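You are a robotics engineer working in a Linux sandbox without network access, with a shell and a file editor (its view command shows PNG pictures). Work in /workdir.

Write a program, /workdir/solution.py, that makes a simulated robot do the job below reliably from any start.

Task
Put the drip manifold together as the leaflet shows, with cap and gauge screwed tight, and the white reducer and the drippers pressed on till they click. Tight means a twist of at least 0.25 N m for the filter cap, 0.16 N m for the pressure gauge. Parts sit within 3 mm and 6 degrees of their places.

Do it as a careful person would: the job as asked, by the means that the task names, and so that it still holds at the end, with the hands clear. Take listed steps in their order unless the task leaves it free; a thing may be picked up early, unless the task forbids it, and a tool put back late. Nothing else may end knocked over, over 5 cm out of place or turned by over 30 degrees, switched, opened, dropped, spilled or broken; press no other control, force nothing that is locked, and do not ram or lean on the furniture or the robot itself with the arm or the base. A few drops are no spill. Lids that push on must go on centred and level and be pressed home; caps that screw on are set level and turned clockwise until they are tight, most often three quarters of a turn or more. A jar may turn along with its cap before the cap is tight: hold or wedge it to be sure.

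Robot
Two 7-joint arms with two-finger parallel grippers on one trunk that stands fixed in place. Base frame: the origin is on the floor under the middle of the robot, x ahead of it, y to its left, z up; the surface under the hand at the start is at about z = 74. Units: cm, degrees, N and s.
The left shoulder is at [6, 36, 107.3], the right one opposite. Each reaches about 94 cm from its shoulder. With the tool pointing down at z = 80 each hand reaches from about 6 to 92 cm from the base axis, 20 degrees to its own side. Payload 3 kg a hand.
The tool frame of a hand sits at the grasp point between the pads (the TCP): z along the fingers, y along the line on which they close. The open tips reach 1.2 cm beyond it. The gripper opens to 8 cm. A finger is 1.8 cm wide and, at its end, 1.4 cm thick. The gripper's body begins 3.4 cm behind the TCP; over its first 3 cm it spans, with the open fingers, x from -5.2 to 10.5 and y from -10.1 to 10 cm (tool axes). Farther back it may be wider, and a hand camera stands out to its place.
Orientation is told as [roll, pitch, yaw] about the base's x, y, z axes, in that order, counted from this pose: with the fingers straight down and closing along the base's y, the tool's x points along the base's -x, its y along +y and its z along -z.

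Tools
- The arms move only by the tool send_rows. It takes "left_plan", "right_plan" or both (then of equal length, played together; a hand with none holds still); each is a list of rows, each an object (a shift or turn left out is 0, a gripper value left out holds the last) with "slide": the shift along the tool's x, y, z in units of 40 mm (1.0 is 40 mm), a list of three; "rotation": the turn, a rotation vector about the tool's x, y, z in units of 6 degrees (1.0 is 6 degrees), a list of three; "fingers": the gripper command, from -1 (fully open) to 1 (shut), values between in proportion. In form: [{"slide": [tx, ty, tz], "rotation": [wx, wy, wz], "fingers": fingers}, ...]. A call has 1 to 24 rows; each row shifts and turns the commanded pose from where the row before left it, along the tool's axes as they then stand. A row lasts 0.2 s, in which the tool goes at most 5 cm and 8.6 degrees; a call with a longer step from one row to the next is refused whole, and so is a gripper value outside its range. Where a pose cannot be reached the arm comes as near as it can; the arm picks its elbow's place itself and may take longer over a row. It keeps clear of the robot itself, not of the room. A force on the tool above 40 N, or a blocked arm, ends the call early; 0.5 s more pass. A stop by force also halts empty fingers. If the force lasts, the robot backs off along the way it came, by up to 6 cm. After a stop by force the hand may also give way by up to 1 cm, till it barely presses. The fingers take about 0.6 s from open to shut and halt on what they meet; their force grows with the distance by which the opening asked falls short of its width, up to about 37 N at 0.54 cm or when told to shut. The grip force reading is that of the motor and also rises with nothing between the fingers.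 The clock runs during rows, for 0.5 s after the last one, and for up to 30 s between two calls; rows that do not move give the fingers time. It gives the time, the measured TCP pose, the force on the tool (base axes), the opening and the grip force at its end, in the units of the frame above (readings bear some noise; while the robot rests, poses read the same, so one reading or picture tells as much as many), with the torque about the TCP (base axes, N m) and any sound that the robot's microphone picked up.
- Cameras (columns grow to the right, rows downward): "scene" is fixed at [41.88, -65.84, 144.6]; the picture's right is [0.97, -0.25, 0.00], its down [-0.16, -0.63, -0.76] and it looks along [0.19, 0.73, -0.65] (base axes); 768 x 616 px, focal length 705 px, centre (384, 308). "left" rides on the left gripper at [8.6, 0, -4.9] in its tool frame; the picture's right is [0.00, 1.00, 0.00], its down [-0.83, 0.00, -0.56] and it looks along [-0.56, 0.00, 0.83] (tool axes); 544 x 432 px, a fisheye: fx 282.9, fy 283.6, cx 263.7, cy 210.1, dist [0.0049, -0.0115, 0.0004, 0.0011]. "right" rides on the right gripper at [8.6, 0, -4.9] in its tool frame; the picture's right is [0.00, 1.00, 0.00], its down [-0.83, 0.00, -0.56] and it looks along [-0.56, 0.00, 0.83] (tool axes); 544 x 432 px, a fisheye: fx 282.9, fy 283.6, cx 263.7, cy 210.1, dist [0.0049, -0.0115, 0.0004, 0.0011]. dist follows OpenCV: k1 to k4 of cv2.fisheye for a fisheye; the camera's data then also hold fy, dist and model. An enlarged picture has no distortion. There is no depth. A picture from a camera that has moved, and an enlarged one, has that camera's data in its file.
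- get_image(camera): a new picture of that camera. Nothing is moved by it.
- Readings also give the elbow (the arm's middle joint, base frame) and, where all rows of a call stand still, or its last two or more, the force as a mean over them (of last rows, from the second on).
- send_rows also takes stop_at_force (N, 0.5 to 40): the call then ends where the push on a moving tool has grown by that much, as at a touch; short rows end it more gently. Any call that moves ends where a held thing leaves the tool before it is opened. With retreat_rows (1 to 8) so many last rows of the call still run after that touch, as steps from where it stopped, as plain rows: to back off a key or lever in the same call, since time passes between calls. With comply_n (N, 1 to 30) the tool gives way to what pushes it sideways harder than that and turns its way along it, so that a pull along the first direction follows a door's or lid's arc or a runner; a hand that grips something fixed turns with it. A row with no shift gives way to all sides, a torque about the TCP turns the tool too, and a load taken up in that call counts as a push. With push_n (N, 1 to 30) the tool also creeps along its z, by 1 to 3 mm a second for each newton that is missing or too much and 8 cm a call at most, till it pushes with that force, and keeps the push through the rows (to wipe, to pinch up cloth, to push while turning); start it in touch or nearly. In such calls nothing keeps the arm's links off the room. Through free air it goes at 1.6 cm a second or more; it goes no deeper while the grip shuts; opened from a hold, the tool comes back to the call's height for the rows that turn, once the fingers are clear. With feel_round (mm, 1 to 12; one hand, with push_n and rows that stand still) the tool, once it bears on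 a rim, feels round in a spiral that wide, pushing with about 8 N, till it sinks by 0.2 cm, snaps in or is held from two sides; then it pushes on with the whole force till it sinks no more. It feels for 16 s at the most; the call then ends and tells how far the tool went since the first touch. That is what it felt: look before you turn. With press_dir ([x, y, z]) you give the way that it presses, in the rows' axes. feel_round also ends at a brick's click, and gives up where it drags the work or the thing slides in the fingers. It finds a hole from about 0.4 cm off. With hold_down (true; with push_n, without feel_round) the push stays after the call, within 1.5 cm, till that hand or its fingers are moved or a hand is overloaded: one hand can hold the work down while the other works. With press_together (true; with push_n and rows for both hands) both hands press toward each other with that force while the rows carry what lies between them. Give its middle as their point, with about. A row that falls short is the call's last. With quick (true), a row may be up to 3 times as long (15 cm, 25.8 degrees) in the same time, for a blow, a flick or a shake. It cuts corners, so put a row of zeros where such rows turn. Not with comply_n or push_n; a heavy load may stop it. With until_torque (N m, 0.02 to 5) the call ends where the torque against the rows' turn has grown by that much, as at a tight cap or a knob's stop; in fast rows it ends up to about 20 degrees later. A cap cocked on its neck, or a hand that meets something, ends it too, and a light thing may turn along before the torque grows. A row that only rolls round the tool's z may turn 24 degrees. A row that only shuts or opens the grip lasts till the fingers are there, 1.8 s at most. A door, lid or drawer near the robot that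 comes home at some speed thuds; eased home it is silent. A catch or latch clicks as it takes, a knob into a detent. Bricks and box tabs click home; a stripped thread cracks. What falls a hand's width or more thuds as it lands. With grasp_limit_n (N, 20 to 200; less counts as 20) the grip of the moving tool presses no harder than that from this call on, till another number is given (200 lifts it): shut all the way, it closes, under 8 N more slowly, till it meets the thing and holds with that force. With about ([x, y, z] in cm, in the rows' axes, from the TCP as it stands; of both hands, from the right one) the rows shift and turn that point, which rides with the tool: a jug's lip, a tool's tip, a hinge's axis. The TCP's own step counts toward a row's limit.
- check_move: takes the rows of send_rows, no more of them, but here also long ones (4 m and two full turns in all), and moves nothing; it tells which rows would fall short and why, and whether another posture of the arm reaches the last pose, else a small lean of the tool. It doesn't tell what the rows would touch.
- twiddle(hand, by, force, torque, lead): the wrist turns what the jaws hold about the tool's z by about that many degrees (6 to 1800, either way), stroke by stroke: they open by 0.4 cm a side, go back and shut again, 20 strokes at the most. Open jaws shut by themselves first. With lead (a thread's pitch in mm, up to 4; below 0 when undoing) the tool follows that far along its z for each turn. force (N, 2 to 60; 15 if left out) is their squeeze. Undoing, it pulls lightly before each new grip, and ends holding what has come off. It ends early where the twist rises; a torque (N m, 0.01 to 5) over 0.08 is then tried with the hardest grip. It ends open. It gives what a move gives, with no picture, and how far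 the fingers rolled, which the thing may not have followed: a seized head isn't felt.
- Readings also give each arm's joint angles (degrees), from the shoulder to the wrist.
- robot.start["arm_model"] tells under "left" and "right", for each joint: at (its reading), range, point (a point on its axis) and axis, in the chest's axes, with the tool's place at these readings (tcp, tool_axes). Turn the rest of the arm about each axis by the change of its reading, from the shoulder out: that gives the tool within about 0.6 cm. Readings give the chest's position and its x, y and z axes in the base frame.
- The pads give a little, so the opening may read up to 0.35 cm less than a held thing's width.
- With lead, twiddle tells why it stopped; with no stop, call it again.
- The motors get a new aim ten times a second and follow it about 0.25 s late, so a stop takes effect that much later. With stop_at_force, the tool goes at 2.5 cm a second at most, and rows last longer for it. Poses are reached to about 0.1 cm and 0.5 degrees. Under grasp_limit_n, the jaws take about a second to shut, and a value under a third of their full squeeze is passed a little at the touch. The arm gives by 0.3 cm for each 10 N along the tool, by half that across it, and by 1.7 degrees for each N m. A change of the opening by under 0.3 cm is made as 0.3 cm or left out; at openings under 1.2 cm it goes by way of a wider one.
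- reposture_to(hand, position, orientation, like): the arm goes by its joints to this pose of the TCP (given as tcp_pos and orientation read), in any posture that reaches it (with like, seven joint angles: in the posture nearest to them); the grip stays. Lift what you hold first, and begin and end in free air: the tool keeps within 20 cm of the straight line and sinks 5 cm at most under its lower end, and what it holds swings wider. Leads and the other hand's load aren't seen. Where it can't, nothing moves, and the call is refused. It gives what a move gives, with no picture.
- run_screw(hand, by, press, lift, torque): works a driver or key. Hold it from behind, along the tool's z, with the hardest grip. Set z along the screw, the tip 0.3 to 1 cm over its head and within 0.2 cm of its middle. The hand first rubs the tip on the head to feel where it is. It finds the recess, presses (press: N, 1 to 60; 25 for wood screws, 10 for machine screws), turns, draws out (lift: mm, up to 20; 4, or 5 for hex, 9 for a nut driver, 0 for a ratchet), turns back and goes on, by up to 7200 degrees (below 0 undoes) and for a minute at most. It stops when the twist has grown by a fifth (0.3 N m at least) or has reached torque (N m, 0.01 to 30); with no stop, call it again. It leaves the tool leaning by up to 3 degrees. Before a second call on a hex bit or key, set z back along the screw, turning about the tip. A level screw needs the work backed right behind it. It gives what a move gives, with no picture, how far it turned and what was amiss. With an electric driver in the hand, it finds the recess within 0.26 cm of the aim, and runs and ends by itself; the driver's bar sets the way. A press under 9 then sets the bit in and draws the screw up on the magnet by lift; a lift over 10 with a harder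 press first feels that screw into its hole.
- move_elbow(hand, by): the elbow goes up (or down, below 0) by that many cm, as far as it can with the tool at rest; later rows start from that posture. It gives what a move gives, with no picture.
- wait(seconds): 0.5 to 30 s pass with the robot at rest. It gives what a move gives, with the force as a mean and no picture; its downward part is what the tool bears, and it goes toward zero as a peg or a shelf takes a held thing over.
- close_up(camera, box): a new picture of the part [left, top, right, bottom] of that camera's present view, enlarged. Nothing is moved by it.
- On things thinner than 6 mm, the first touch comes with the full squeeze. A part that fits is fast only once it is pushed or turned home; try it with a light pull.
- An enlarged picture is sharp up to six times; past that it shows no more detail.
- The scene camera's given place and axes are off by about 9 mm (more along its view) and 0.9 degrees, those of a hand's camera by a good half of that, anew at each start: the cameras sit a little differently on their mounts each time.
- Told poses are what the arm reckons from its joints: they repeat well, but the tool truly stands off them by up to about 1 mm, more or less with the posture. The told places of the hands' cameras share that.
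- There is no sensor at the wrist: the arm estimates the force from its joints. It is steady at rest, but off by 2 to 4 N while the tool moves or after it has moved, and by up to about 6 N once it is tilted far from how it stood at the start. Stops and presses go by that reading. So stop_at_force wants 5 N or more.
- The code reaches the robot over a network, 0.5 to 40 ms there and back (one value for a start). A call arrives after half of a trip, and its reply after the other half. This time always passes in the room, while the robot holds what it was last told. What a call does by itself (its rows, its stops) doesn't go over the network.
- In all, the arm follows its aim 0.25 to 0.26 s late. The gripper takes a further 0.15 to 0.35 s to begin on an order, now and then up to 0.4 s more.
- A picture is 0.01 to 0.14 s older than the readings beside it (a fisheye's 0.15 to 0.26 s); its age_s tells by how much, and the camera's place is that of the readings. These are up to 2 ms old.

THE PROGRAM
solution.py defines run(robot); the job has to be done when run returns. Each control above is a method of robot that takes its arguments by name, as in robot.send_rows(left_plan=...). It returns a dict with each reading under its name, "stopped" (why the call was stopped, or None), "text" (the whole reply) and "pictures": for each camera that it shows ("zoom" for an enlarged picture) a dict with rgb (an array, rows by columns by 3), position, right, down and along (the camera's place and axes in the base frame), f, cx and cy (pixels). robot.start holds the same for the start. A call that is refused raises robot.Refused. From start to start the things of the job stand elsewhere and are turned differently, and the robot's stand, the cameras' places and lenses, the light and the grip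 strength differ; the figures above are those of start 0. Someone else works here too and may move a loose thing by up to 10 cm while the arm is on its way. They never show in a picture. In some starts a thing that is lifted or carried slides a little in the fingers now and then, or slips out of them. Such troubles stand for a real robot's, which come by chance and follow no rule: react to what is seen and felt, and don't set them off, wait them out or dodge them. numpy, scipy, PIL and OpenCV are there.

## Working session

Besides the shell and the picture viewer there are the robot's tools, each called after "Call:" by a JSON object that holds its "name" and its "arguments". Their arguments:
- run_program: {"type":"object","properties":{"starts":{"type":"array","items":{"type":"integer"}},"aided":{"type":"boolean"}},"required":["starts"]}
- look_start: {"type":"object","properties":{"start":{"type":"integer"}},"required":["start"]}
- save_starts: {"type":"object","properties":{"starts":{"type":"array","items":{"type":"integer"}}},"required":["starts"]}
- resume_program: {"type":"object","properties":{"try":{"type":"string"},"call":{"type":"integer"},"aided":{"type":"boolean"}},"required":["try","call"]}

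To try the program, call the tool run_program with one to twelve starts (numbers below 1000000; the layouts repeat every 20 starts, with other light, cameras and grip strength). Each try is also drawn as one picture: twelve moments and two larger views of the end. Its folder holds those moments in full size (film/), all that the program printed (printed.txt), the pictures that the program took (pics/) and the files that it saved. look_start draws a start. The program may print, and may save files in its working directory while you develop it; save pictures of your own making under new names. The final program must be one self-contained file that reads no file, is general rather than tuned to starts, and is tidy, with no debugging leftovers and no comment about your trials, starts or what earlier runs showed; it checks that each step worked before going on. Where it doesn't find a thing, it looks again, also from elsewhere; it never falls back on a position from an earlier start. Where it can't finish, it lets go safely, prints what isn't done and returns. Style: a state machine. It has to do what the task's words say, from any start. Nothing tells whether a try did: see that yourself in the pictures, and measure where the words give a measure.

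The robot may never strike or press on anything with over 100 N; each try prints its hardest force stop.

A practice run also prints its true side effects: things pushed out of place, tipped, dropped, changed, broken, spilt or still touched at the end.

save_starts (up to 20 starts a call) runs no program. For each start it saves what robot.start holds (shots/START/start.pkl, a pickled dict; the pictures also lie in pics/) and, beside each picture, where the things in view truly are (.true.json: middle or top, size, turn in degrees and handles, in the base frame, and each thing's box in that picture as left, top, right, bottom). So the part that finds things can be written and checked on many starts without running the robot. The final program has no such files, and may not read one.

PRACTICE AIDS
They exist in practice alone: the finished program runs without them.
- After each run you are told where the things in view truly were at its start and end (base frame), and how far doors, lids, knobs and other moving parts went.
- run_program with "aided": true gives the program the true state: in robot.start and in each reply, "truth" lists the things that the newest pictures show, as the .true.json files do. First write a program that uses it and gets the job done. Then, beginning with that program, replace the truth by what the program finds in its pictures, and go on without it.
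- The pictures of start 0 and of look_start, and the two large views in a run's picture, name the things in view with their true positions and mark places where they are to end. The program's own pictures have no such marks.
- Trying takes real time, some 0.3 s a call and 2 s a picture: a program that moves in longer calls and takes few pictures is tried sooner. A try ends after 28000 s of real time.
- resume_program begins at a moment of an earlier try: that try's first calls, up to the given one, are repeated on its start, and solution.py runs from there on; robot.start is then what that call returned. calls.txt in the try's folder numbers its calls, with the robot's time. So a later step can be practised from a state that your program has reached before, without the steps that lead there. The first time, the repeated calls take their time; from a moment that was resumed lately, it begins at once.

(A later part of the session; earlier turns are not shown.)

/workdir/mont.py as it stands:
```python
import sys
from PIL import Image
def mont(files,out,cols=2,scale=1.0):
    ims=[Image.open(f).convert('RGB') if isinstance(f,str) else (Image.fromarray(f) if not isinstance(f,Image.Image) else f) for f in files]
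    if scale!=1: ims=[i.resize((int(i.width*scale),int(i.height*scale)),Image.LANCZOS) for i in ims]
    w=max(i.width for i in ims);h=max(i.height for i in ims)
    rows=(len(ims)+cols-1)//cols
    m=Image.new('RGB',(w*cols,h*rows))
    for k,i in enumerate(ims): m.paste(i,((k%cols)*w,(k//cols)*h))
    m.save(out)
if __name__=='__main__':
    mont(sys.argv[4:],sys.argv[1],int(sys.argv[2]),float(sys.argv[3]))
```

```bash
cd /workdir && sed -n 1,330p src/70_job.py
```

```text
# ---------------------------------------------------------------- the job

SURVEY_POSES = [(56, 17, 108, 0, 12), (52, 42, 106, 0, 18), (73, 40, 106, -25, 0)]
NOOKS = [(8, -3), (7, 12), (6, 25), (3, -22), (-1, -9), (-9, 6), (18, -24), (14, 38), (-14, -34), (-16, 44)]
SETBACKS_PER_STEP = 12
THREAD = 1080.0


class Progress:
    """How the present step has gone so far."""

    def __init__(self):
        self.setbacks, self.moves, self.retries = 0.0, 0, 0
        self.errand, self.turned, self.felt, self.sighting = None, 0.0, False, None


class Job:
    """The state machine: each state is the method of its name, and gives the next state."""

    def __init__(self, robot):
        self.rig, self.bench = Rig(robot), Bench(step.kind for step in STEPS)
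        self.steps, self.progress = list(STEPS), Progress()
        self.views, self.early = [], None
        self.seats, self.grasp, self.hand, self.seat = [], None, None, None
        self.troubles = (Trouble, robot.Refused)
        for hand in self.rig.hands:
            hand.gain = colour_gain(View(robot.start["pictures"][hand.name], hand))
            self.views.append(self.rig.view(hand, robot.start["pictures"][hand.name]))

    @property
    def step(self):
        return self.steps[0]

    def run(self):
        state = State.SURVEY
        while state is not State.DONE:
            try:
                log('==', state.name, self.step.kind.name if self.steps else '')  #DEV
                state = getattr(self, state.name.lower())()
            except self.troubles as trouble:
                print("trouble in %s: %s" % (state.name, trouble))
                self.progress.setbacks += 1
                state = State.RECOVER
            if self.progress.setbacks > SETBACKS_PER_STEP and state is not State.DONE:
                state = State.FINISH

    # ---- getting about

    def obstacles(self, hand):
        return self.bench.solids() + hand.other.solids(1.0)

    def travel(self, hand, goal, width=None):
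        """Go round what is in the way; the fingers go to the width meanwhile, if there is room for that."""
        solids, wider = self.obstacles(hand), max(hand.width, width or 0)
        roomy = width and min(hand_room(pose, wider, solids) for pose in (hand.order, goal)) > 1
        if width and not roomy and width < hand.width:
            self.rig.grip(hand, width)
        goals = plan_route(hand, goal, wider if roomy else hand.width, solids)
        if not goals:
            hand.mishaps.append(goal)
            raise Trouble("the %s hand has no free way" % hand.name)
        self.rig.move(hand, *goals, width=width if roomy else None)
        if width and abs(hand.width - width) > 0.35:
            self.rig.grip(hand, width)

    def park(self, hand):
        if gap_between(hand.pose, hand.park)[0] > 1:
            self.travel(hand, hand.park, None if hand.load else 8.0)
        self.rig.untwist(hand)

    def take_over(self, hand):
        """This hand works next; the other one keeps out of its way."""
        self.hand, self.bench.manifold = hand, hand.manifold or self.bench.manifold
        self.park(hand.other)

    # ---- finding things

    def survey(self):
        """Look at the whole table with both hands."""
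        for hand in self.rig.hands if self.bench.manifold else ():
            self.park(hand)
        shift = (-3.0, 2.0, 1.5) * np.array(self.progress.setbacks % 3)
        for x, y, z, yaw, tilt in SURVEY_POSES:
            self.move_both({hand: Frame(np.add((x, y, z), shift) * (1, hand.side, 1), aim(yaw * hand.side, tilt))
                            for hand in self.rig.hands})
            self.views += [self.rig.look(hand) for hand in self.rig.hands]
        self.move_both({hand: hand.park for hand in self.rig.hands})
        return State.MAP if all(hand.manifold for hand in self.rig.hands) else State.CALIBRATE

    def move_both(self, goals):
        stopped = self.rig.send({hand: hand.through([goal]) + [goal] * 3 for hand, goal in goals.items()},
                                width=8.0)
        if stopped:
            raise Trouble(stopped)

    def calibrate(self):
        """Find the manifold; its sockets then tell each hand where its camera sits and where the manifold is."""
        likeness, manifold = max((match_sockets(view, (70, -5), (20, 34), range(-16, 17, 4), 0.2)
                                  for view in self.views), key=lambda found: found[0])
        log('manifold %.2f' % likeness, manifold.p)  #DEV
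        if likeness < 0.45:
            raise Trouble("the manifold is not in sight")
        self.bench.manifold = manifold
        self.bench.find_slabs(self.views)
        for hand in self.rig.hands:
            self.take_over(hand)
            marks, target = [], manifold(SOCKET_TOP * EZ)
            for swerve, tilt in ((-60, 5), (0, 18), (60, 5)):
                poses = (facing(target, hand.bearing(target) + swerve * (1 - k / 40), tilt - k, 24 + k / 2)
                         for k in range(int(self.progress.setbacks), 40))
                for pose in poses:
                    if hand.reaches(pose, 1.5) and pose.p[2] > TABLE + 17 and hand_room(pose, 8.0, self.obstacles(hand)) > 2.5:
                        self.travel(hand, pose)
                        marks += socket_marks(self.rig.zoom(hand, manifold(corners((-5, -7, 5), (5, 7, 6)))), manifold)
                        self.views += [self.rig.look(hand)] if swerve else []
                        break
            if len(marks) < 10:
                raise Trouble("the sockets don't show clearly")
            mount, manifold, _ = solve_mount(marks, [], manifold)
            pads = pad_marks([view for view in self.views if view.hand is hand], mount)
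            mount, manifold, misfit = solve_mount(marks, pads, manifold)
            log('calibrated', len(marks), len(pads), manifold.p, mount.p, round(misfit, 3))  #DEV
            if misfit > 0.03:
                raise Trouble("the views of the sockets don't agree")
            hand.mount, hand.manifold = mount, manifold
        self.bench.find_slabs(self.views)
        return State.MAP

    def map(self):
        self.bench.find_loose(self.views)
        self.bench.loose = [part for part in self.bench.loose if part.support]
        self.views = []
        return State.CHOOSE

    def search(self):
        """Look closely into the nooks in which the survey may miss a part."""
        kind = self.step.kind
        self.bench.fallen.add(kind)
        for x, y in NOOKS:
            spot = self.bench.manifold((x, y, 1))
            hand = max(self.rig.hands, key=lambda hand: hand.slack(Frame(spot, aim())))
            self.take_over(hand)
            points = spot + corners((-2, -4, 0), (2, 4, 0.5))
            for pose in itertools.islice(plan_viewpoints(hand, spot, points, self.obstacles(hand)), 1):
                self.travel(hand, pose, 8.0)
                self.bench.find_loose([self.rig.look(hand)], (spot[:2], (18, 18)))
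            if self.bench.of_kind(kind):
                return State.CHOOSE
        self.progress.setbacks += 3
        raise Trouble("no %s is to be found" % kind.name)

    def choose(self):
        """Settle which part is taken next, by which hand and how."""
        if not self.steps:
            return State.FINISH
        if not self.bench.of_kind(self.step.kind):
            return State.SEARCH
        self.seats = plan_seats(self.rig.hands, self.step, self.bench.solids())
        if self.early is None:
            self.early = list(filter(None, map(self.early_grasp, self.bench.loose)))
        parts, early = self.bench.of_kind(self.step.kind) if self.seats else [], None
        if self.early:
            early = self.early.pop()
            parts = [min(self.bench.loose, key=lambda part: np.linalg.norm(part.frame.p - early.part.frame.p))]
        self.grasp = self.plan(self.rig.hands, parts, early) or self.make_room(parts)
        log('chosen', self.grasp)  #DEV
        return State.LOOK

    def plan(self, hands, parts, former=None):
        seats = self.seats if all(part.kind is self.step.kind for part in parts) else []
        return plan_grasp(hands, parts, seats, self.bench, 8 + 4 * self.progress.moves, former)

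    def early_grasp(self, part):
        """A grasp by which to move the part now, if the parts that are fitted before it will shut it in."""
        earlier = itertools.takewhile(lambda step: step.kind is not part.kind, self.steps)
        steps = [*earlier, next(step for step in self.steps if step.kind is part.kind)]
        steps = steps if part.kind in (RED, GREEN, YELLOW) else steps[:-1]
        added = [solid for step in steps for solid in step.kind.solids(Frame(self.bench.manifold(step.place)))]
        if part.kind is SEAL or room(part.frame.p, added, 14) > 13:
            return None
        later = plan_move(self.rig.hands, part, self.bench.fixed() + added)
        if later and later.cost < 7:
            return None
        now = plan_move(self.rig.hands, part, self.bench.solids(part), later if later and later.cost > 12 else None)
        return now if now and (not later or later.cost > min(12, now.cost + 2)) else None

    def make_room(self, parts):
        """A grasp on a neighbour that keeps the hands from the parts, or from their place."""
        spots = [part.frame.p for part in parts] or [self.bench.manifold(self.step.place)]
        gaps = {part: min(np.linalg.norm(part.frame.p - spot) for spot in spots)
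                for part in self.bench.loose if part not in parts and not on_post(part)}
        for part in sorted(gaps, key=gaps.get):
            grasp = gaps[part] < 12 and plan_move(self.rig.hands, part, self.bench.solids(part))
            if grasp:
                return grasp
        self.progress.setbacks += 3
        raise Trouble("no hand can get at the %s" % self.step.kind.name)

    def look(self):
        """See the chosen part and what lies round it from close by, and plan the grasp anew."""
        hand, known = self.grasp.hand, self.grasp.part
        kind, views, found = known.kind, [], []
        self.take_over(hand)
        poses = plan_viewpoints(hand, known.frame.p, known.frame(kind.skin[::7]),
                                self.bench.solids(known) + hand.other.solids(1.0), tool_yaw(self.grasp.pose))
        for pose in itertools.islice(poses, 3):
            self.travel(hand, pose, 8.0)
            views.append(self.rig.look(hand))
            self.bench.find_loose(views, (known.frame.p[:2], (14, 14)))
            found = [part for part in self.bench.of_kind(kind) if part.support]
            if found:
                break
        if not found:
            self.lose(kind, "is no longer where it was")
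        part = min(found, key=lambda part: np.linalg.norm(part.frame.p - known.frame.p))
        self.bench.refit_rack(views[-1])
        self.sharpen(hand, part)
        if np.linalg.norm(part.frame.p - known.frame.p) > 1.0:
            self.progress.setbacks += 0.25
            return State.CHOOSE
        self.grasp = self.plan([hand], [part], self.grasp)
        log('planned', self.grasp)  #DEV
        if not self.grasp:
            raise Trouble("the %s hand can't get at the %s" % (hand.name, kind.name))
        return State.PICK

    def sharpen(self, hand, part):
        """Correct the part's frame from an enlarged picture; False if the part should show but doesn't."""
        view = self.rig.zoom(hand, part.kind.box(part.frame, 0.9), self.bench.solids(part))
        if view.shows(part.frame(part.kind.skin)).mean() < 0.45:
            log('hidden')  #DEV
            return True
        support, frame = locate_resting(part.kind, part.frame, [view], 0.2, (0.3, 0.2, 0.12, 0.08, 0.05), 0.5)
        log('sharpen %.2f' % support, frame.p - part.frame.p, 'turn %.1f' % angle_between(frame.axis, part.frame.axis), frame.p, frame.axis)  #DEV
        if support < 0.4 or np.linalg.norm(frame.p - part.frame.p) > 0.6:
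            return False
        part.frame = frame
        return True

    # ---- handling a part

    def pick(self):
        """Take the part, and make sure by the opening that the fingers hold it as planned."""
        rig, grasp = self.rig, self.grasp
        hand, part, before = grasp.hand, grasp.part, grasp.part.frame
        self.travel(hand, grasp.pose.moved(HOVER * EZ), grasp.width)
        if not self.sharpen(hand, part):
            self.progress.setbacks += 0.5
            return State.LOOK
        turned = turn(EZ, heading(part.frame.axis) - heading(before.axis) if abs(before.axis[2]) < 0.9 else 0)
        pose = Frame((*part.frame.p[:2], before.p[2]) + turned @ (grasp.pose.p - before.p), turned @ grasp.pose.R)
        if on_post(part):
            pose.p[2] = TABLE + SEAL.rests[0].height + SEAL.grips.handle
        rig.move(hand, pose.moved((HOVER - 0.6) * EZ))
        if rig.feel(hand, pose, force=7, step=0.5) > 0.3:
            hand.mishaps.append(pose)
            raise Trouble("the fingers met something on the way to the %s" % part.kind.name)
        rig.shut(hand)
        held = (hand.pose if part.kind is SEAL else straddle(part, hand.pose)[0]).inverse() @ part.frame
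        if on_post(part):
            narrowest, widest, held.p[2] = 1.6, 3.0, 1.05
            self.strip_seal(hand, pose)
        elif grasp.then is State.SET_DOWN:
            narrowest, widest = 0.3, grasp.span + 0.4
        else:
            narrowest, widest = max(0.3, grasp.span - 0.45), grasp.span + 0.3
        if not narrowest < hand.width < widest:
            hand.mishaps.append(pose)
            rig.release(hand, grasp.width)
            raise Trouble("the fingers missed the %s" % part.kind.name)
        hand.load, hand.held, self.seat, self.progress.errand = part, held, grasp.seat, grasp.then
        self.bench.loose.remove(part)
        rig.move(hand, pose.moved(HOVER * EZ), step=1.2)
        return grasp.then

    def strip_seal(self, hand, pose):
        """Draw the pinched seal slowly up till the fingertips are just over the boss of its post; there it folds."""
        for over in (0.08, 0.12, 0.3):
            goal = Frame((*pose.p[:2], TABLE + BOSS_TOP + FINGERTIP + over), pose.R)
            self.rig.send({hand: hand.through([goal], 0.15) + [goal] * 4}, free=False)
            self.rig.wait(0.7)
            log('strip', hand)  #DEV
            if hand.width < 3.0:
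                break

    def set_down(self):
        """Put the load where there is room for a better grasp."""
        hand = self.hand
        part, picker = hand.load, None
        if part.kind is self.step.kind and self.seats:
            fitter = min(self.seats, key=lambda seat: seat.cost).hand
            picker = fitter if part.kind is SEAL or (hand.pose @ hand.held).axis[2] > 0.9 else fitter.other
        width = 6.2 if part.kind is SEAL and hand.width > 1.0 else min(8.0, max(1.6, hand.width + 1.5))
        pose = plan_set_down(hand, hand.pose.R, width, self.obstacles(hand), picker)
        if not pose:
            raise Trouble("there is no room to set the %s down" % part.kind.name)
        self.travel(hand, pose.moved(1.5 * EZ))
        self.rig.feel(hand, pose.moved(-0.03 * EZ), step=0.35)
        part.frame = hand.pose @ hand.held
        self.rig.release(hand, width)
        self.bench.loose.append(part)
        if part.kind is self.step.kind:
            self.progress.moves += 1
            self.progress.setbacks += 0.5
        self.rig.move(hand, hand.pose.moved((HOVER + 1) * EZ), step=1.5)
        return State.CHOOSE

    def see_load(self, holder, viewer):
        """How the part lies in the holder's fingers by now, or None if it doesn't show."""
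        view = self.rig.zoom(viewer, holder.load.kind.box(holder.pose @ holder.held, 1.2))
        support, held = find_in_hand(holder, view)
        log('in hand' if holder is viewer else 'by taker', '%.2f' % support, held.p - holder.held.p, 'turn %.1f' % angle_between(held.axis, holder.held.axis), held.p, held.axis)  #DEV
        return held if support > 0.4 else None

    def hand_over(self):
        """The other hand looks at the part and takes it along its axis; if it has turned, the hands meet anew."""
        rig, giver, taker = self.rig, self.hand, self.hand.other
        part, kind, width = giver.load, giver.load.kind, open_width(giver.load.kind) + 0.6
        seats = [seat for seat in self.seats if seat.hand is taker and -seat.tilt - tilt_of(giver.held) > NARROWEST_V - 4]
        if not seats:
            return State.SET_DOWN
        self.seat = min(seats, key=lambda seat: seat.cost)
        meeting, axes = plan_meeting(giver, self.seat.tilt, self.bench.solids())
        self.travel(giver, meeting)

        def taking(back):
            frame = giver.pose @ giver.held
            along = swing(axes @ usual_hold(kind, self.seat.tilt).axis, frame.axis) @ axes
            return Frame(frame((0, 0, kind.grips.hold)), along).slid((0, 0, -back))
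```

```bash
cd /workdir && sed -n 331,620p src/70_job.py; cat exp/q3.py
```

```text
        self.travel(taker, taking(6 + kind.ends[1]), width)
        rig.move(taker, taking(2.5 + kind.ends[1]), step=2.5)
        rig.check_load(giver)
        expected, seen = giver.held, self.see_load(giver, taker)
        if not seen:
            raise Trouble("the %s doesn't show to the other hand" % kind.name)
        giver.held = seen
        gap = hand_room(taking(0), width, giver.solids())
        log('gap between hands %.2f' % gap)  #DEV
        if angle_between(seen.axis, expected.axis) > 7 or gap < -0.2:
            self.progress.setbacks += 0.5
            rig.move(taker, taker.pose.slid((0, 0, -6)), step=2.5)
            self.park(taker)
            return State.HAND_OVER if angle_between(seen.axis, expected.axis) > 7 else State.SET_DOWN
        rig.move(taker, taking(2.4), step=1.5)
        if rig.feel(taker, taking(0), force=7, step=0.5) > 0.35:
            raise Trouble("the hands met before the %s was between the fingers" % kind.name)
        frame = giver.pose @ giver.held
        rig.shut(taker)
        if not holds_for_fitting(taker, kind):
            rig.grip(taker, width)
            rig.check_load(giver)
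            raise Trouble("the other hand missed the %s" % kind.name)
        taker.load, taker.held, giver.load = part, taker.pose.inverse() @ frame, None
        taker.held.p[1], self.progress.errand = 0, State.BRING
        rig.grip(giver, giver.width + 2.2)
        rig.move(giver, giver.pose.slid((0, 0, -8)), step=2)
        self.take_over(taker)
        return State.BRING

    def bring(self):
        """Set the part on its place, till it bears; the camera tells least well how far off it is, so try about that."""
        rig, hand, step = self.rig, self.hand, self.step
        for farther in (0.0, 0.25, -0.25):
            seat = self.seat = plan_seat(hand, step, hand.held, self.bench.solids()) or self.seat
            self.travel(hand, seat_pose(hand, step, hand.held, seat.yaws[0], step.entry + APPROACH))
            seen = self.see_load(hand, hand) or hand.held
            slid = np.linalg.norm(seen.p - hand.held.p) > 0.2 or angle_between(seen.axis, hand.held.axis) > 3
            hand.held = seen if slid else blend(hand.held, seen, 0.5)
            held, rig.sounds, self.progress.turned = hand.held.moved(farther * EX), "", 0.0
            rig.move(hand, *(seat_pose(hand, step, held, seat.yaws[0], step.entry + over) for over in (1, 0)), step=1)
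            lowest = step.touch - (0.0 if step.then is State.LAY else 0.4)
            rig.feel(hand, seat_pose(hand, step, held, seat.yaws[0], lowest), step=0.35)
            height = self.height(hand)
            log('bears at %.2f' % height)  #DEV
            if height < step.touch + 0.35:
                hand.held = held
                return step.then
            rig.move(hand, hand.pose.moved((step.entry + APPROACH - height) * EZ), step=1)
        raise Trouble("the %s doesn't go onto its place" % step.kind.name)

    def height(self, hand):
        """How high the held part is above its place."""
        return (hand.pose(hand.held.p) - hand.manifold(self.step.place))[2]

    # ---- fastening a part

    def let_go(self):
        self.rig.release(self.hand, open_width(self.step.kind))
        return State.CHECK

    def lay(self):
        """Let the seal fall round the filter and the neck."""
        self.rig.release(self.hand, open_width(SEAL))
        self.rig.wait(0.6)
        return State.CHECK

    def tamp(self):
        """Centre a seal that hangs askew between the fingers, and press it down with their tips."""
        rig, hand = self.rig, self.hand
        self.progress.setbacks += 2
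        high = -self.progress.sighting.axis
        pose = plan_tamping(hand, self.step, heading(high), self.bench.solids())
        if not pose:
            raise Trouble("the hand can't get at the seal")
        self.travel(hand, pose.moved(5.5 * EZ), 6.6)
        rig.feel(hand, pose.moved(0.1 * EZ))
        for width in (4.8, 6.2):
            rig.grip(hand, width)
        rig.move(hand, pose.moved(4.5 * EZ), step=1.5)
        rig.grip(hand, 4.15)
        rig.feel(hand, pose.moved(0.45 * EZ), step=0.35)
        rig.release(hand, 5.6)
        return State.CHECK

    def screw(self):
        """Turn the part clockwise, stroke by stroke, till it resists with well over the twist asked.

        The grip is so light that it slips before the thread can strip.
        """
        hand, step, progress = self.hand, self.step, self.progress
        resists = tight = False
        while not tight and progress.turned < 2 * THREAD:
            if hand.yaw(hand.pose) < self.seat.yaws[-1] + 25:
                self.grip_anew(0)
            before, due = hand.yaw(hand.pose), THREAD - progress.turned
            if resists:
                resists, twist = False, self.twist()
                tight = twist > 1.25 * step.torque
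                if tight:
                    print("the %s resists with %.2f N m" % (step.kind.name, twist))
            else:
                stopped = self.roll(max(self.seat.yaws[-1], before - max(due + 10, 30)), self.height(hand) - 0.25,
                                    due - 100, free=False, until_torque=0.15 + 1.5 * step.torque)
                resists = bool(stopped) or before - hand.yaw(hand.pose) > due
                log('stroke %.0f total %.0f' % (before - hand.yaw(hand.pose), progress.turned + before - hand.yaw(hand.pose)), hand, (stopped or '')[:70])  #DEV
            progress.turned += max(10, before - hand.yaw(hand.pose))
        self.rig.release(hand, open_width(step.kind))
        return State.CHECK if tight and progress.turned > 270 else State.UNSCREW

    def twist(self):
        """The twist with which the part resists: the mean of a few tries, each against the eased hand's reading."""
        hand, twists = self.hand, []
        for _ in range(4):
            self.roll(hand.yaw(hand.pose) - 5.5, self.height(hand), free=False)
            straining = hand.moment[2]
            self.rig.send({hand: [hand.pose] * 3}, free=False)
            twists.append(straining - hand.moment[2])
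        log('twists', np.array(twists), np.mean(twists).round(2), hand)  #DEV
        return np.mean(twists)

    def roll(self, goal, height, quick=math.inf, **options):
        """Turn the hand about the axis of the part's place to this yaw; so many degrees of it may go quickly."""
        hand = self.hand
        yaws = [hand.yaw(hand.pose)]
        straight = np.allclose([*hand.held.p[:2], *hand.held.axis[:2]], 0)
        while abs(goal - yaws[-1]) > 0.1:
            left, done = abs(goal - yaws[-1]), abs(yaws[-1] - yaws[0])
            sweep = min(left, 20 if straight and 5 < done < quick and left > 24 else 7.5)
            yaws.append(yaws[-1] + math.copysign(sweep, goal - yaws[-1]))
        poses = [seat_pose(hand, self.step, hand.held, yaw, height) for yaw in yaws + yaws[-1:] * 2]
        return self.rig.send({hand: hand.path(hand.order, poses[0]) + poses[1:]}, **options)

    def grip_anew(self, end):
        """Let go of the part on its thread, and take it again at this end of the hand's sweep."""
        hand, step = self.hand, self.step
        self.rig.release(hand, open_width(step.kind))
        hand.held = usual_hold(step.kind, min(HOLD_TILTS, key=lambda tilt: abs(tilt - self.seat.tilt)))
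        self.seat = plan_seat(hand, step, hand.held, self.bench.solids()) or self.seat
        self.roll(self.seat.yaws[end], step.touch * np.clip(1 - self.progress.turned / THREAD, 0, 1))
        self.rig.shut(hand)
        if not holds_for_fitting(hand, step.kind):
            self.rig.release(hand, open_width(step.kind))
            self.lose(step.kind, "is not on its thread")

    def unscrew(self):
        """Take off a part that has jammed or doesn't bite, so that it can be set on afresh."""
        hand, step, progress = self.hand, self.step, self.progress
        progress.setbacks += 3
        progress.turned = min(progress.turned, THREAD)
        while progress.turned > -45:
            self.grip_anew(-1)
            self.rig.shut(hand, 200)
            self.roll(self.seat.yaws[0], self.height(hand) + 0.1, free=False)
            progress.turned -= self.seat.yaws[0] - self.seat.yaws[-1]
        if self.rig.feel(hand, hand.pose.moved(step.entry * EZ), force=8) > 0.3:
            progress.turned = THREAD / 2
            self.rig.release(hand, open_width(step.kind))
            return State.UNSCREW
        hand.load = Part(step.kind, hand.pose @ hand.held)
        self.rig.shut(hand)
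        return State.BRING

    def press(self):
        """Push the part down, a little harder each time, till it clicks; with no click, a light pull has to tell."""
        rig, hand = self.rig, self.hand
        rig.shut(hand, 200)
        start, idle = hand.order, hand.force[2]
        for depth in np.arange(0.7, 2.3, 0.25):
            stopped = rig.send({hand: hand.through([start.moved(-depth * EZ)], 0.5)}, free=False)
            log('press %.1f height %.2f' % (depth, self.height(hand)), hand, stopped or '')  #DEV
            if "snap" in rig.sounds or stopped or hand.force[2] - idle > 30:
                break
        if "snap" not in rig.sounds:
            rig.send({hand: [hand.pose]}, free=False)
            if rig.feel(hand, hand.pose.moved(0.6 * EZ), step=0.15) < 0.35:
                raise Trouble("the %s did not click" % self.step.kind.name)
        rig.release(hand, open_width(self.step.kind))
        return State.CHECK

    def check(self):
        """See that the part sits in its place."""
        rig, hand, step = self.rig, self.hand, self.step
        home, solids = Frame(hand.manifold(step.place)), self.bench.solids()
        rig.move(hand, hand.pose.moved(max(4.0, step.kind.ends[1] + 2) * EZ), step=1.8)
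        others = plan_viewpoints(hand, home.p, home(step.kind.skin[::7]), self.obstacles(hand))
        views = []
        for pose in itertools.chain([None], itertools.islice(others, 1)):
            if pose:
                self.travel(hand, pose, 8.0)
            views.append(rig.zoom(hand, step.kind.box(home, 2.5 if step.kind is SEAL else 1.2), solids))
            support, frame = find_on_seat(step.kind, home, views)
            shift, lean = np.linalg.norm(frame.p - home.p), angle_between(frame.axis, EZ)
            log('check %.2f' % support, frame.p - home.p, 'lean %.1f' % lean)  #DEV
            if self.progress.felt or support > 0.55 and shift < (0.4 if step.then is State.LET_GO else 0.3) and lean < 6:
                self.bench.fitted.append(Part(step.kind, home))
                self.steps.pop(0)
                self.progress = Progress()
                return State.CHOOSE
        if step.kind is not SEAL:
            return State.REGRIP
        if support < 0.5:
            self.lose(SEAL, "is not round the neck")
        self.progress.sighting = frame
        return State.TAMP

    def regrip(self):
        """Feel for a part that doesn't show well on its place, and fasten it once more."""
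        rig, hand, step = self.rig, self.hand, self.step
        hold = usual_hold(step.kind, self.seat.tilt)
        pose = seat_pose(hand, step, hold, self.seat.yaws[0], 0.0)
        self.travel(hand, pose.moved((step.kind.ends[1] + 2.5) * EZ), open_width(step.kind))
        rig.feel(hand, pose)
        rig.shut(hand)
        if not holds_for_fitting(hand, step.kind):
            rig.release(hand, open_width(step.kind))
            self.lose(step.kind, "is not on its place")
        hand.load, hand.held, self.progress.felt = Part(step.kind, pose @ hold), hold, True
        return step.then

    # ---- when things go wrong, and the end

    def lose(self, kind, how):
        self.bench.fallen.add(kind)
        self.bench.astray = True
        raise Trouble("the %s %s" % (kind.name, how))

    def withdraw(self):
        """Find out what the hands still hold, and bring them clear, the empty one first."""
        for hand in self.rig.hands:
            hand.order = hand.pose
            if hand.load:
                self.rig.shut(hand)
            if hand.load and hand.width < EMPTY:
                self.bench.fallen.add(hand.load.kind)
                self.bench.astray, hand.load = True, None
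        for hand in sorted(self.rig.hands, key=lambda hand: hand.load is not None):
            if self.bench.manifold and gap_between(hand.pose, hand.park)[0] > 1:
                near = np.linalg.norm(hand.pose.p - hand.other.pose.p) < 15
                self.rig.send({hand: hand.through([hand.pose.moved(-6 * hand.pose.axis if near else HOVER * EZ)], 1.5)})
                self.park(hand)

    def recover(self):
        """Begin the errand anew if a hand still has its part; look afresh if something has fallen or strayed."""
        self.withdraw()
        self.progress.felt = False
        for hand in self.rig.hands:
            if hand.load:
                self.take_over(hand)
                errand, self.progress.retries = self.progress.errand, self.progress.retries + 1
                return errand if self.progress.retries % 3 else State.SET_DOWN
        if self.bench.astray or not all(hand.manifold for hand in self.rig.hands):
            self.bench.astray = False
            return State.SURVEY
        return State.CHOOSE

    def put_away(self):
        for hand in self.rig.hands:
            if hand.load:
                self.take_over(hand)
                self.set_down()

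    def finish(self):
        """Leave the hands empty and clear, and tell what isn't done."""
        for action in (self.withdraw, self.put_away, self.put_away, self.withdraw):
            try:
                action()
            except self.troubles as trouble:
                print("trouble in FINISH:", trouble)
        if self.steps:
            print("Not fitted:", ", ".join(step.kind.name for step in self.steps))
        else:
            print("The manifold is put together.")
        return State.DONE


def run(robot):
    Job(robot).run()
RING = Shape([Piece(lathe([(2.475, -.22), (2.475, .22)]), 'red')])
def inhand(rig, L):
    v = rig.zoom(L, L.pose(corners((-3.5, -3, -1), (3.5, 3, 3))))
    sy = (L.width + .03) / 4.95
    pl = lambda x, v: L.mount.local((RING.points * (1, sy, 1)) @ spin((x[3], x[4], 0)).T + x[:3])
    f = fit(RING, pl, (0, 0, 1.05, 0, 0), (.3, .1, .2, 10, 10), [v], (.5, .4, .3, .2, .1, .05))
    return f.x, round(f.support, 2)
def seal_trials(job, trials):
    rig, L = job.rig, job.rig.left
    part = job.bench.of_kind(SEAL)[0]; home = part.frame
    job.take_over(L)
    job.travel(L, Frame((*home.p[:2], 80.5), aim(0)), 6.95)
    job.sharpen(L, part); home = part.frame
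    for z, end, step in trials:
        pose = Frame((*home.p[:2], z), aim(0))
        rig.move(L, pose.moved(0.6 * EZ)); rig.move(L, pose, step=0.5)
        rig.shut(L); w0, z0 = L.width, L.pose.p[2]
        n = math.ceil((end - z) / step)
        st = rig.send({L: [pose.moved((end - z) * (k + 1) / n * EZ) for k in range(n)] + [pose.moved((end - z) * EZ)] * 4}, free=False)
        rig.wait(0.7)
        good = 1.8 < L.width < 2.8
        x = inhand(rig, L) if good else ''
        log('TRIAL z %.2f (%.2f) end %.2f (%.2f) step %.2f w0 %.2f -> w %.2f' % (z, z0, end, L.pose.p[2], step, w0, L.width), x, (st or '')[28:70])
        L.order = L.pose
        if good: rig.move(L, Frame((*home.p[:2], 77.68), aim(0)))
        rig.grip(L, 6.95)
        for _ in range(3):
            rig.move(L, Frame((*home.p[:2], 80.5), aim(0)))
            v = rig.zoom(L, SEAL.box(home, 1.5))
            s, fr = max((locate(SEAL.shape, home.moved(d * EZ), [v], 0.3 * np.eye(3), 6 * np.array([EX, EY]), (.5, .4, .3, .2, .1, .05)) for d in (0, 0.4)), key=lambda f: f[0])
            log('   back %.2f' % s, fr.p - home.p, 'lean %.1f' % angle_between(fr.axis, EZ))
            if s > 0.7 and np.linalg.norm((fr.p - home.p)[:2]) < 0.2 and angle_between(fr.axis, EZ) < 2.5 and fr.p[2] - home.p[2] < 0.2: break
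            if s < 0.5: return
            for yaw in (-90, 0):
                rig.move(L, Frame((*home.p[:2], 80.5), aim(yaw))); rig.move(L, Frame((*home.p[:2], 77.0), aim(yaw)), step=1.5)
                rig.grip(L, 4.95); rig.grip(L, 6.95); rig.move(L, Frame((*home.p[:2], 80.5), aim(yaw)))
def reducer_trials(job, count):
    rig = job.rig
    job.steps = [s for s in STEPS if s.kind is REDUCER]; job.progress = Progress()
    for k in range(count):
        job.progress = Progress()
        st = drive(job, State.CHOOSE, (State.PICK,))
        if st is State.DONE: return
        force = (200, 20)[k % 2]
        shut = Rig.shut; Rig.shut = lambda self, hand, f=force: shut(self, hand, force)
        try:
            job.pick(); hand = job.hand; w = hand.width
            job.travel(hand, hand.pose.moved(3 * EZ)); rig.wait(1.0); rig.check_load(hand)
            log('TRIAL reducer', k, force, job.grasp.then.name, 'held w %.2f -> %.2f' % (w, hand.width))
            job.set_down()
        except job.troubles as t:
            log('TRIAL reducer', k, force, job.grasp.then.name, 'TROUBLE', t)
            drive(job, State.RECOVER, (State.CHOOSE,))
        Rig.shut = shut
def drive(job,state,until=(State.DONE,)):
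    while state not in until and state is not State.DONE:
        try:
            log('==',state.name,job.step.kind.name if job.steps else '')
            state=getattr(job,state.name.lower())()
        except job.troubles as trouble:
            print("trouble in %s: %s"%(state.name,trouble)); job.progress.setbacks+=1; state=State.RECOVER
        if job.progress.setbacks>5 and state is not State.DONE: state=State.FINISH
    return state
def run(robot):
    job = Job(robot); drive(job, State.SURVEY, (State.CHOOSE,)); job.early = []
    T = [(76.6, 77.66, .15), (77.02, 77.66, .33), (76.3, 77.66, .2), (76.8, 77.66, .1), (77.02, 77.66, .1), (76.6, 77.66, .4)]
    seal_trials(job, T + T)
    reducer_trials(job, 6)
    job.withdraw()
```

```bash
cd /workdir && cat t30.py; cat around.py; grep -n "missed\|40\.\|force" runs/029_start221/log.txt | head -20; ls runs | tail -12
```

```text
# taker's view with multi-start, from the nominal held
import dev,sys
from dev import *
K={k.name:k for k in (RED,GREEN,YELLOW,FILTER,SEAL,CAP,GAUGE,REDUCER)}
tiles=[]
for run in sys.argv[1:]:
    S=shots(run); nominal=None; last=None
    for i,s in enumerate(S):
        if 'sharpen' in s['who']: nominal=None
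        if 'hand_over' not in s['who']: continue
        (hn,(kn,p,R)),=s['loads'].items()
        if nominal is None: nominal=Frame(p,R)
        if hn==s['cam']: continue
        key=tuple(np.round(s['poses'][s['cam']][0],1))
        if key==last: continue
        last=key
        v=mkview(s); h=Hand(hn,1); h.pose=v.poses[hn]; h.load=Part(K[kn],None); h.held=nominal
        fits=[]; dev.log=lambda *a:fits.append(a[1])
        sup,held=find_in_hand(h,v)
        print(run,i,kn,'%.2f'%sup,held.p-nominal.p,'turn %.1f'%angle_between(held.axis,nominal.axis),fits[0])
        q=v.camera.local((h.pose@held)(K[kn].shaded.points))
        im=draw(v,K[kn].shaded,q); tiles.append(crop(im,v.pixels(q),40,300))
n=8; tiles+= [np.zeros_like(tiles[0])]*(-len(tiles)%n)
cv2.imwrite('v/t30.png',np.vstack([np.hstack(tiles[i:i+n]) for i in range(0,len(tiles),n)])[:,:,::-1])
import sys,re
run=sys.argv[1]; before=int(sys.argv[2]); pat=sys.argv[3] if len(sys.argv)>3 else 'trouble'
L=[re.sub(r' J\[[^]]*\]','',l.rstrip())[:190].replace('np.float64','') for l in open(f'/workdir/runs/{run}/log.txt') if 'found' not in l]
last=-1
for i,l in enumerate(L):
    if 'PRINT' in l and re.search(pat,l):
        print('-----'); print('\n'.join(L[max(last+1,i-before):i+1])); last=i
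33:  44.9   found cap 1.00 [67.47 40.48 75.94] [-0.  0.  1.]
72: 132.5   found cap 1.00 [67.47 40.56 75.94] [-0. -0.  1.]
91: 152.8 feel L [69.1  16.87 83.7 ] y-32 t-0 F[-0.4 -0.7  1. ] M[0.12 0.06 0.17] w2.63 J[ 22  37  -6 102   5  41 -18] short 0.35 stopped in row 17 (left hand): the force on the tool changed by as muc
92: 154.0 feel L [69.15 16.96 83.73] y-32 t-0 F[-0.2 -0.6  0.8] M[0.01 0.06 0.06] w2.63 J[ 22  37  -6 102   5  41 -18] short 0.37 stopped in row 3 (left hand): the force on the tool changed by as much
106: 162.1   found cap 1.00 [67.48 40.45 75.93] [-0.  0.  1.]
158: 213.9 chosen cap BRING left c1.8 [67.48 40.45 76.63] y0 t-0 l-0 w7.00 span5.00 seat left t0 c1.8 n29
160: 217.7 move L [67.93 40.53 87.94] y4 t15 F[-0.9  0.5 -0.1] M[-0.15 -0.04  0.17] w7.99 J[  6  34 -12  97   7  65  -4]  
162: 217.7   found cap 0.99 [67.47 40.5  75.93] [-0. -0.  1.]
164: 217.7 sharpen 1.00 [0.04 0.03 0.06] turn 0.0 [67.51 40.53 75.99] [0. 0. 1.]
165: 217.7 planned cap BRING left c1.8 [67.51 40.53 76.69] y-0 t0 l-0 w7.00 span5.00 seat left t0 c1.8 n29
167: 220.2 move L [67.52 40.52 80.25] y-0 t-0 F[-0.9 -0.7  1.8] M[ 0.   -0.08  0.13] w6.91 J[  5  35  -9 112  10  34 -11]  
169: 220.2 sharpen 1.00 [ 0.02 -0.04 -0.  ] turn 0.0 [67.53 40.49 75.99] [ 0. -0.  1.]
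170: 221.4 move L [67.55 40.54 79.55] y-0 t-0 F[-1.   0.2  1.8] M[-0.19 -0.08  0.17] w6.91 J[  5  36  -9 111  10  33 -11]  
171: 223.9 feel L [67.5  40.5  76.74] y0 t0 F[-0.2 -0.5  1.7] M[-0.04 -0.05  0.28] w6.91 J[  5  40  -9 110  11  31 -11] short 0.06 
172: 226.1 grip 0.0 L [67.51 40.5  76.75] y0 t0 F[-0.3 -0.5  1.7] M[-0.05 -0.06  0.28] w4.97 J[  5  40  -9 110  11  31 -11]
173: 228.2 move L [67.52 40.48 80.19] y0 t0 F[ 0.1 -0.2  0.1] M[-0.15  0.15 -0.08] w4.97 J[  5  36 -10 111  10  34 -10]  
180: 236.8 feel L [69.03 17.   84.25] y78 t1 F[-0.4  0.1  1.1] M[-0.1  -0.04  0.21] w4.97 J[ 35  38 -20 102  19  44  83] short 0.43 stopped in row 12 (left hand): the force on the tool changed by as muc
181: 237.8 feel L [69.02 16.99 84.25] y78 t1 F[-0.5  0.1  0.9] M[-0.1  -0.03  0.23] w4.97 J[ 35  38 -20 102  19  44  83] short 0.43 stopped in row 2 (left hand): the force on the tool changed by as much
226: 326.3 feel L [69.16 10.69 82.52] y-37 t0 F[-0.1 -0.2  1.9] M[-0.02  0.08  0.29] w4.18 J[ 14  42   9  95  -8  44 -10] short 0.29 stopped in row 9 (left hand): the force on the tool changed by as much
227: 327.4 feel L [69.16 10.7  82.52] y-37 t0 F[-0.3  0.   2. ] M[-0.03  0.1   0.29] w4.18 J[ 14  42   9  95  -8  44 -10] short 0.29 stopped in row 2 (left hand): the force on the tool changed by as much
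027_start10
027_start15
027_start5
027_start7
028_start105
028_start107
028_start110
028_start115
029_start200
029_start221
029_start242
029_start263
```

```bash
cd /workdir && cat dev.py build.py; cat lg.sh; ls; ls runs/029_start263 | head -20
```

```text
import pickle, glob, json, sys, numpy as np, cv2
from mont import mont
np.set_printoptions(precision=3, suppress=True, linewidth=200)
for f in sorted(glob.glob('/workdir/src/[0-9]*.py')): exec(compile(open(f).read(),f,'exec'))
def draw(view,shape,q,im=None,col=(255,0,255),k=1):
    if im is None: im=cv2.resize(np.clip(view.rgb,0,255).astype(np.uint8),None,fx=k,fy=k,interpolation=cv2.INTER_CUBIC)
    uv=view.pixels(q)
    for c,a,b,t,n in shape.outline(uv,3):
        P=q[a]*(1-t)+q[b]*t
        if not len(P): continue
        ok=view.shows(view.camera(P))
        for (u,v),o in zip((view.pixels(P)+0.5)*k-0.5,ok):
            if abs(u)<5000 and abs(v)<5000: cv2.circle(im,(int(round(u*16)),int(round(v*16))),int(max(10,np.ptp(uv,axis=0).max()*k*16/300)),col if o else (0,255,255),-1,cv2.LINE_AA,4)
    return im
def crop(im,uv,pad=20,size=384):
    lo=uv.min(0)-pad;hi=uv.max(0)+pad;c=(lo+hi)/2;s=(hi-lo).max()/size
    M=np.array([[s,0,c[0]-s*size/2],[0,s,c[1]-s*size/2]])
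    return cv2.warpAffine(im,M,(size,size),flags=cv2.INTER_LINEAR|cv2.WARP_INVERSE_MAP)
def shots(run):
    S=pickle.load(open(f'/workdir/runs/{run}/shots.pkl','rb'))
    return S
def mkview(s,hand=None,screens=True):
    p=dict(s); p['rgb']=cv2.imdecode(s['png'],1)
    h=None
    if s['cam']!='scene':
        h=hand or Hand(s['cam'],1 if s['cam']=='left' else -1)
        if hand is None: h.mount=Frame(*s['mount']); h.gain=s['gain']
        a,b,w=s['poses'][s['cam']]; h.pose=Frame(a,b); h.width=w
    v=View(p,h,[Box(Frame(a,b),-h_,h_) for a,b,h_ in s['screens']] if screens else [])
    v.poses={h:Frame(a,b) for h,(a,b,w) in s['poses'].items()}; v.widths={h:w for h,(a,b,w) in s['poses'].items()}; v.cam=s['cam']; v.who=s['who']
    return v
def truth(start):
    T={}
    for c in ['scene','left','right']:
        for t in json.load(open(f'/workdir/shots/{start%20}/pics/000_{c}.true.json'))['things']: T[(t['name'],tuple(t['centre']))]=t
    return list(T.values())
def hands_for(start):
    import os
    run='007_start%d'%start if start<10 else '008_start%d'%start
    C=pickle.load(open(f'/workdir/runs/{run}/calib.pkl','rb')); H={}
    for n,(p,R,mp,mR,g) in C.items():
        h=Hand(n,1 if n=='left' else -1); h.mount=Frame(p,R); h.manifold=Frame(mp,mR); h.gain=g; H[n]=h
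    return H,run
VERBOSE=False
def log(*a):
    if VERBOSE: print(*a)
def bench_for(start):
    """Bench built from the saved survey (cached)."""
    import os
    H,run=hands_for(start); f=f'/workdir/v/bench{start}.pkl'
    b=Bench([s.kind for s in STEPS]); b.manifold=H['left'].manifold
    K={k.name:k for k in (RED,GREEN,YELLOW,FILTER,SEAL,CAP,GAUGE,REDUCER,RACK,STAND,LEAFLET)}
    if os.path.exists(f):
        sl,lo=pickle.load(open(f,'rb'))
        b.slabs={K[n]:Frame(p,R) for n,p,R in sl}; b.loose=[Part(K[n],Frame(p,R)) for n,p,R in lo]
    else:
        V=[mkview(x,H.get(x['cam'])) for x in shots(run)]; V=[v for v in V if v.lens is not None]
        b.find_slabs(V[2:8]); b.find_loose(V)
        pickle.dump(([(k.name,x.p,x.R) for k,x in b.slabs.items()],[(p.kind.name,p.frame.p,p.frame.R) for p in b.loose]),open(f,'wb'))
    for h in H.values(): h.pose=h.order=h.park; h.width=8.0
    H["left"].other,H["right"].other=H["right"],H["left"]
    return b,(H['left'],H['right'])
# build.py [final] [extra files]: makes solution.py
import sys,glob
src=''.join(open(f).read() for f in sorted(glob.glob('/workdir/src/[0-9]*.py')))
if 'final' in sys.argv[1:]:
    src=''.join(l for l in src.splitlines(True) if not l.rstrip().endswith('#DEV'))
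else:
    src+='\n\n'+''.join(open(f).read() for f in sys.argv[1:]+['/workdir/exp/hook.py'])
compile(src,'solution.py','exec'); open('/workdir/solution.py','w').write(src); print(len(src.splitlines()),'lines')
#!/bin/bash
# lg.sh run [width]: compact log
sed 's/ J\[[^]]*\]//' /workdir/runs/$1/log.txt | grep -v '\[pic' | cut -c1-${2:-175}
around.py
build.py
dev.py
exp
lg.sh
m_a.txt
m_b.txt
mk.py
mkq.py
mock.py
mont.py
pics
runs
shots
show.py
solution.py
src
src_024
src_026
src_old
start0
sub.py
t1.py
t10.py
t11.py
t12.py
t13.py
t14.py
t15.py
t16.py
t17.py
t18.py
t19.py
t2.py
t20.py
t21.py
t22.py
t23.py
t24.py
t25.py
t3.py
t30.py
t31.py
t32.py
t4.py
t5.py
t5b.py
t6.py
t7.py
t8.py
t9.py
tm.py
v
calls.txt
film
film.png
log.txt
pics
printed.txt
shots.pkl
solution.py
```

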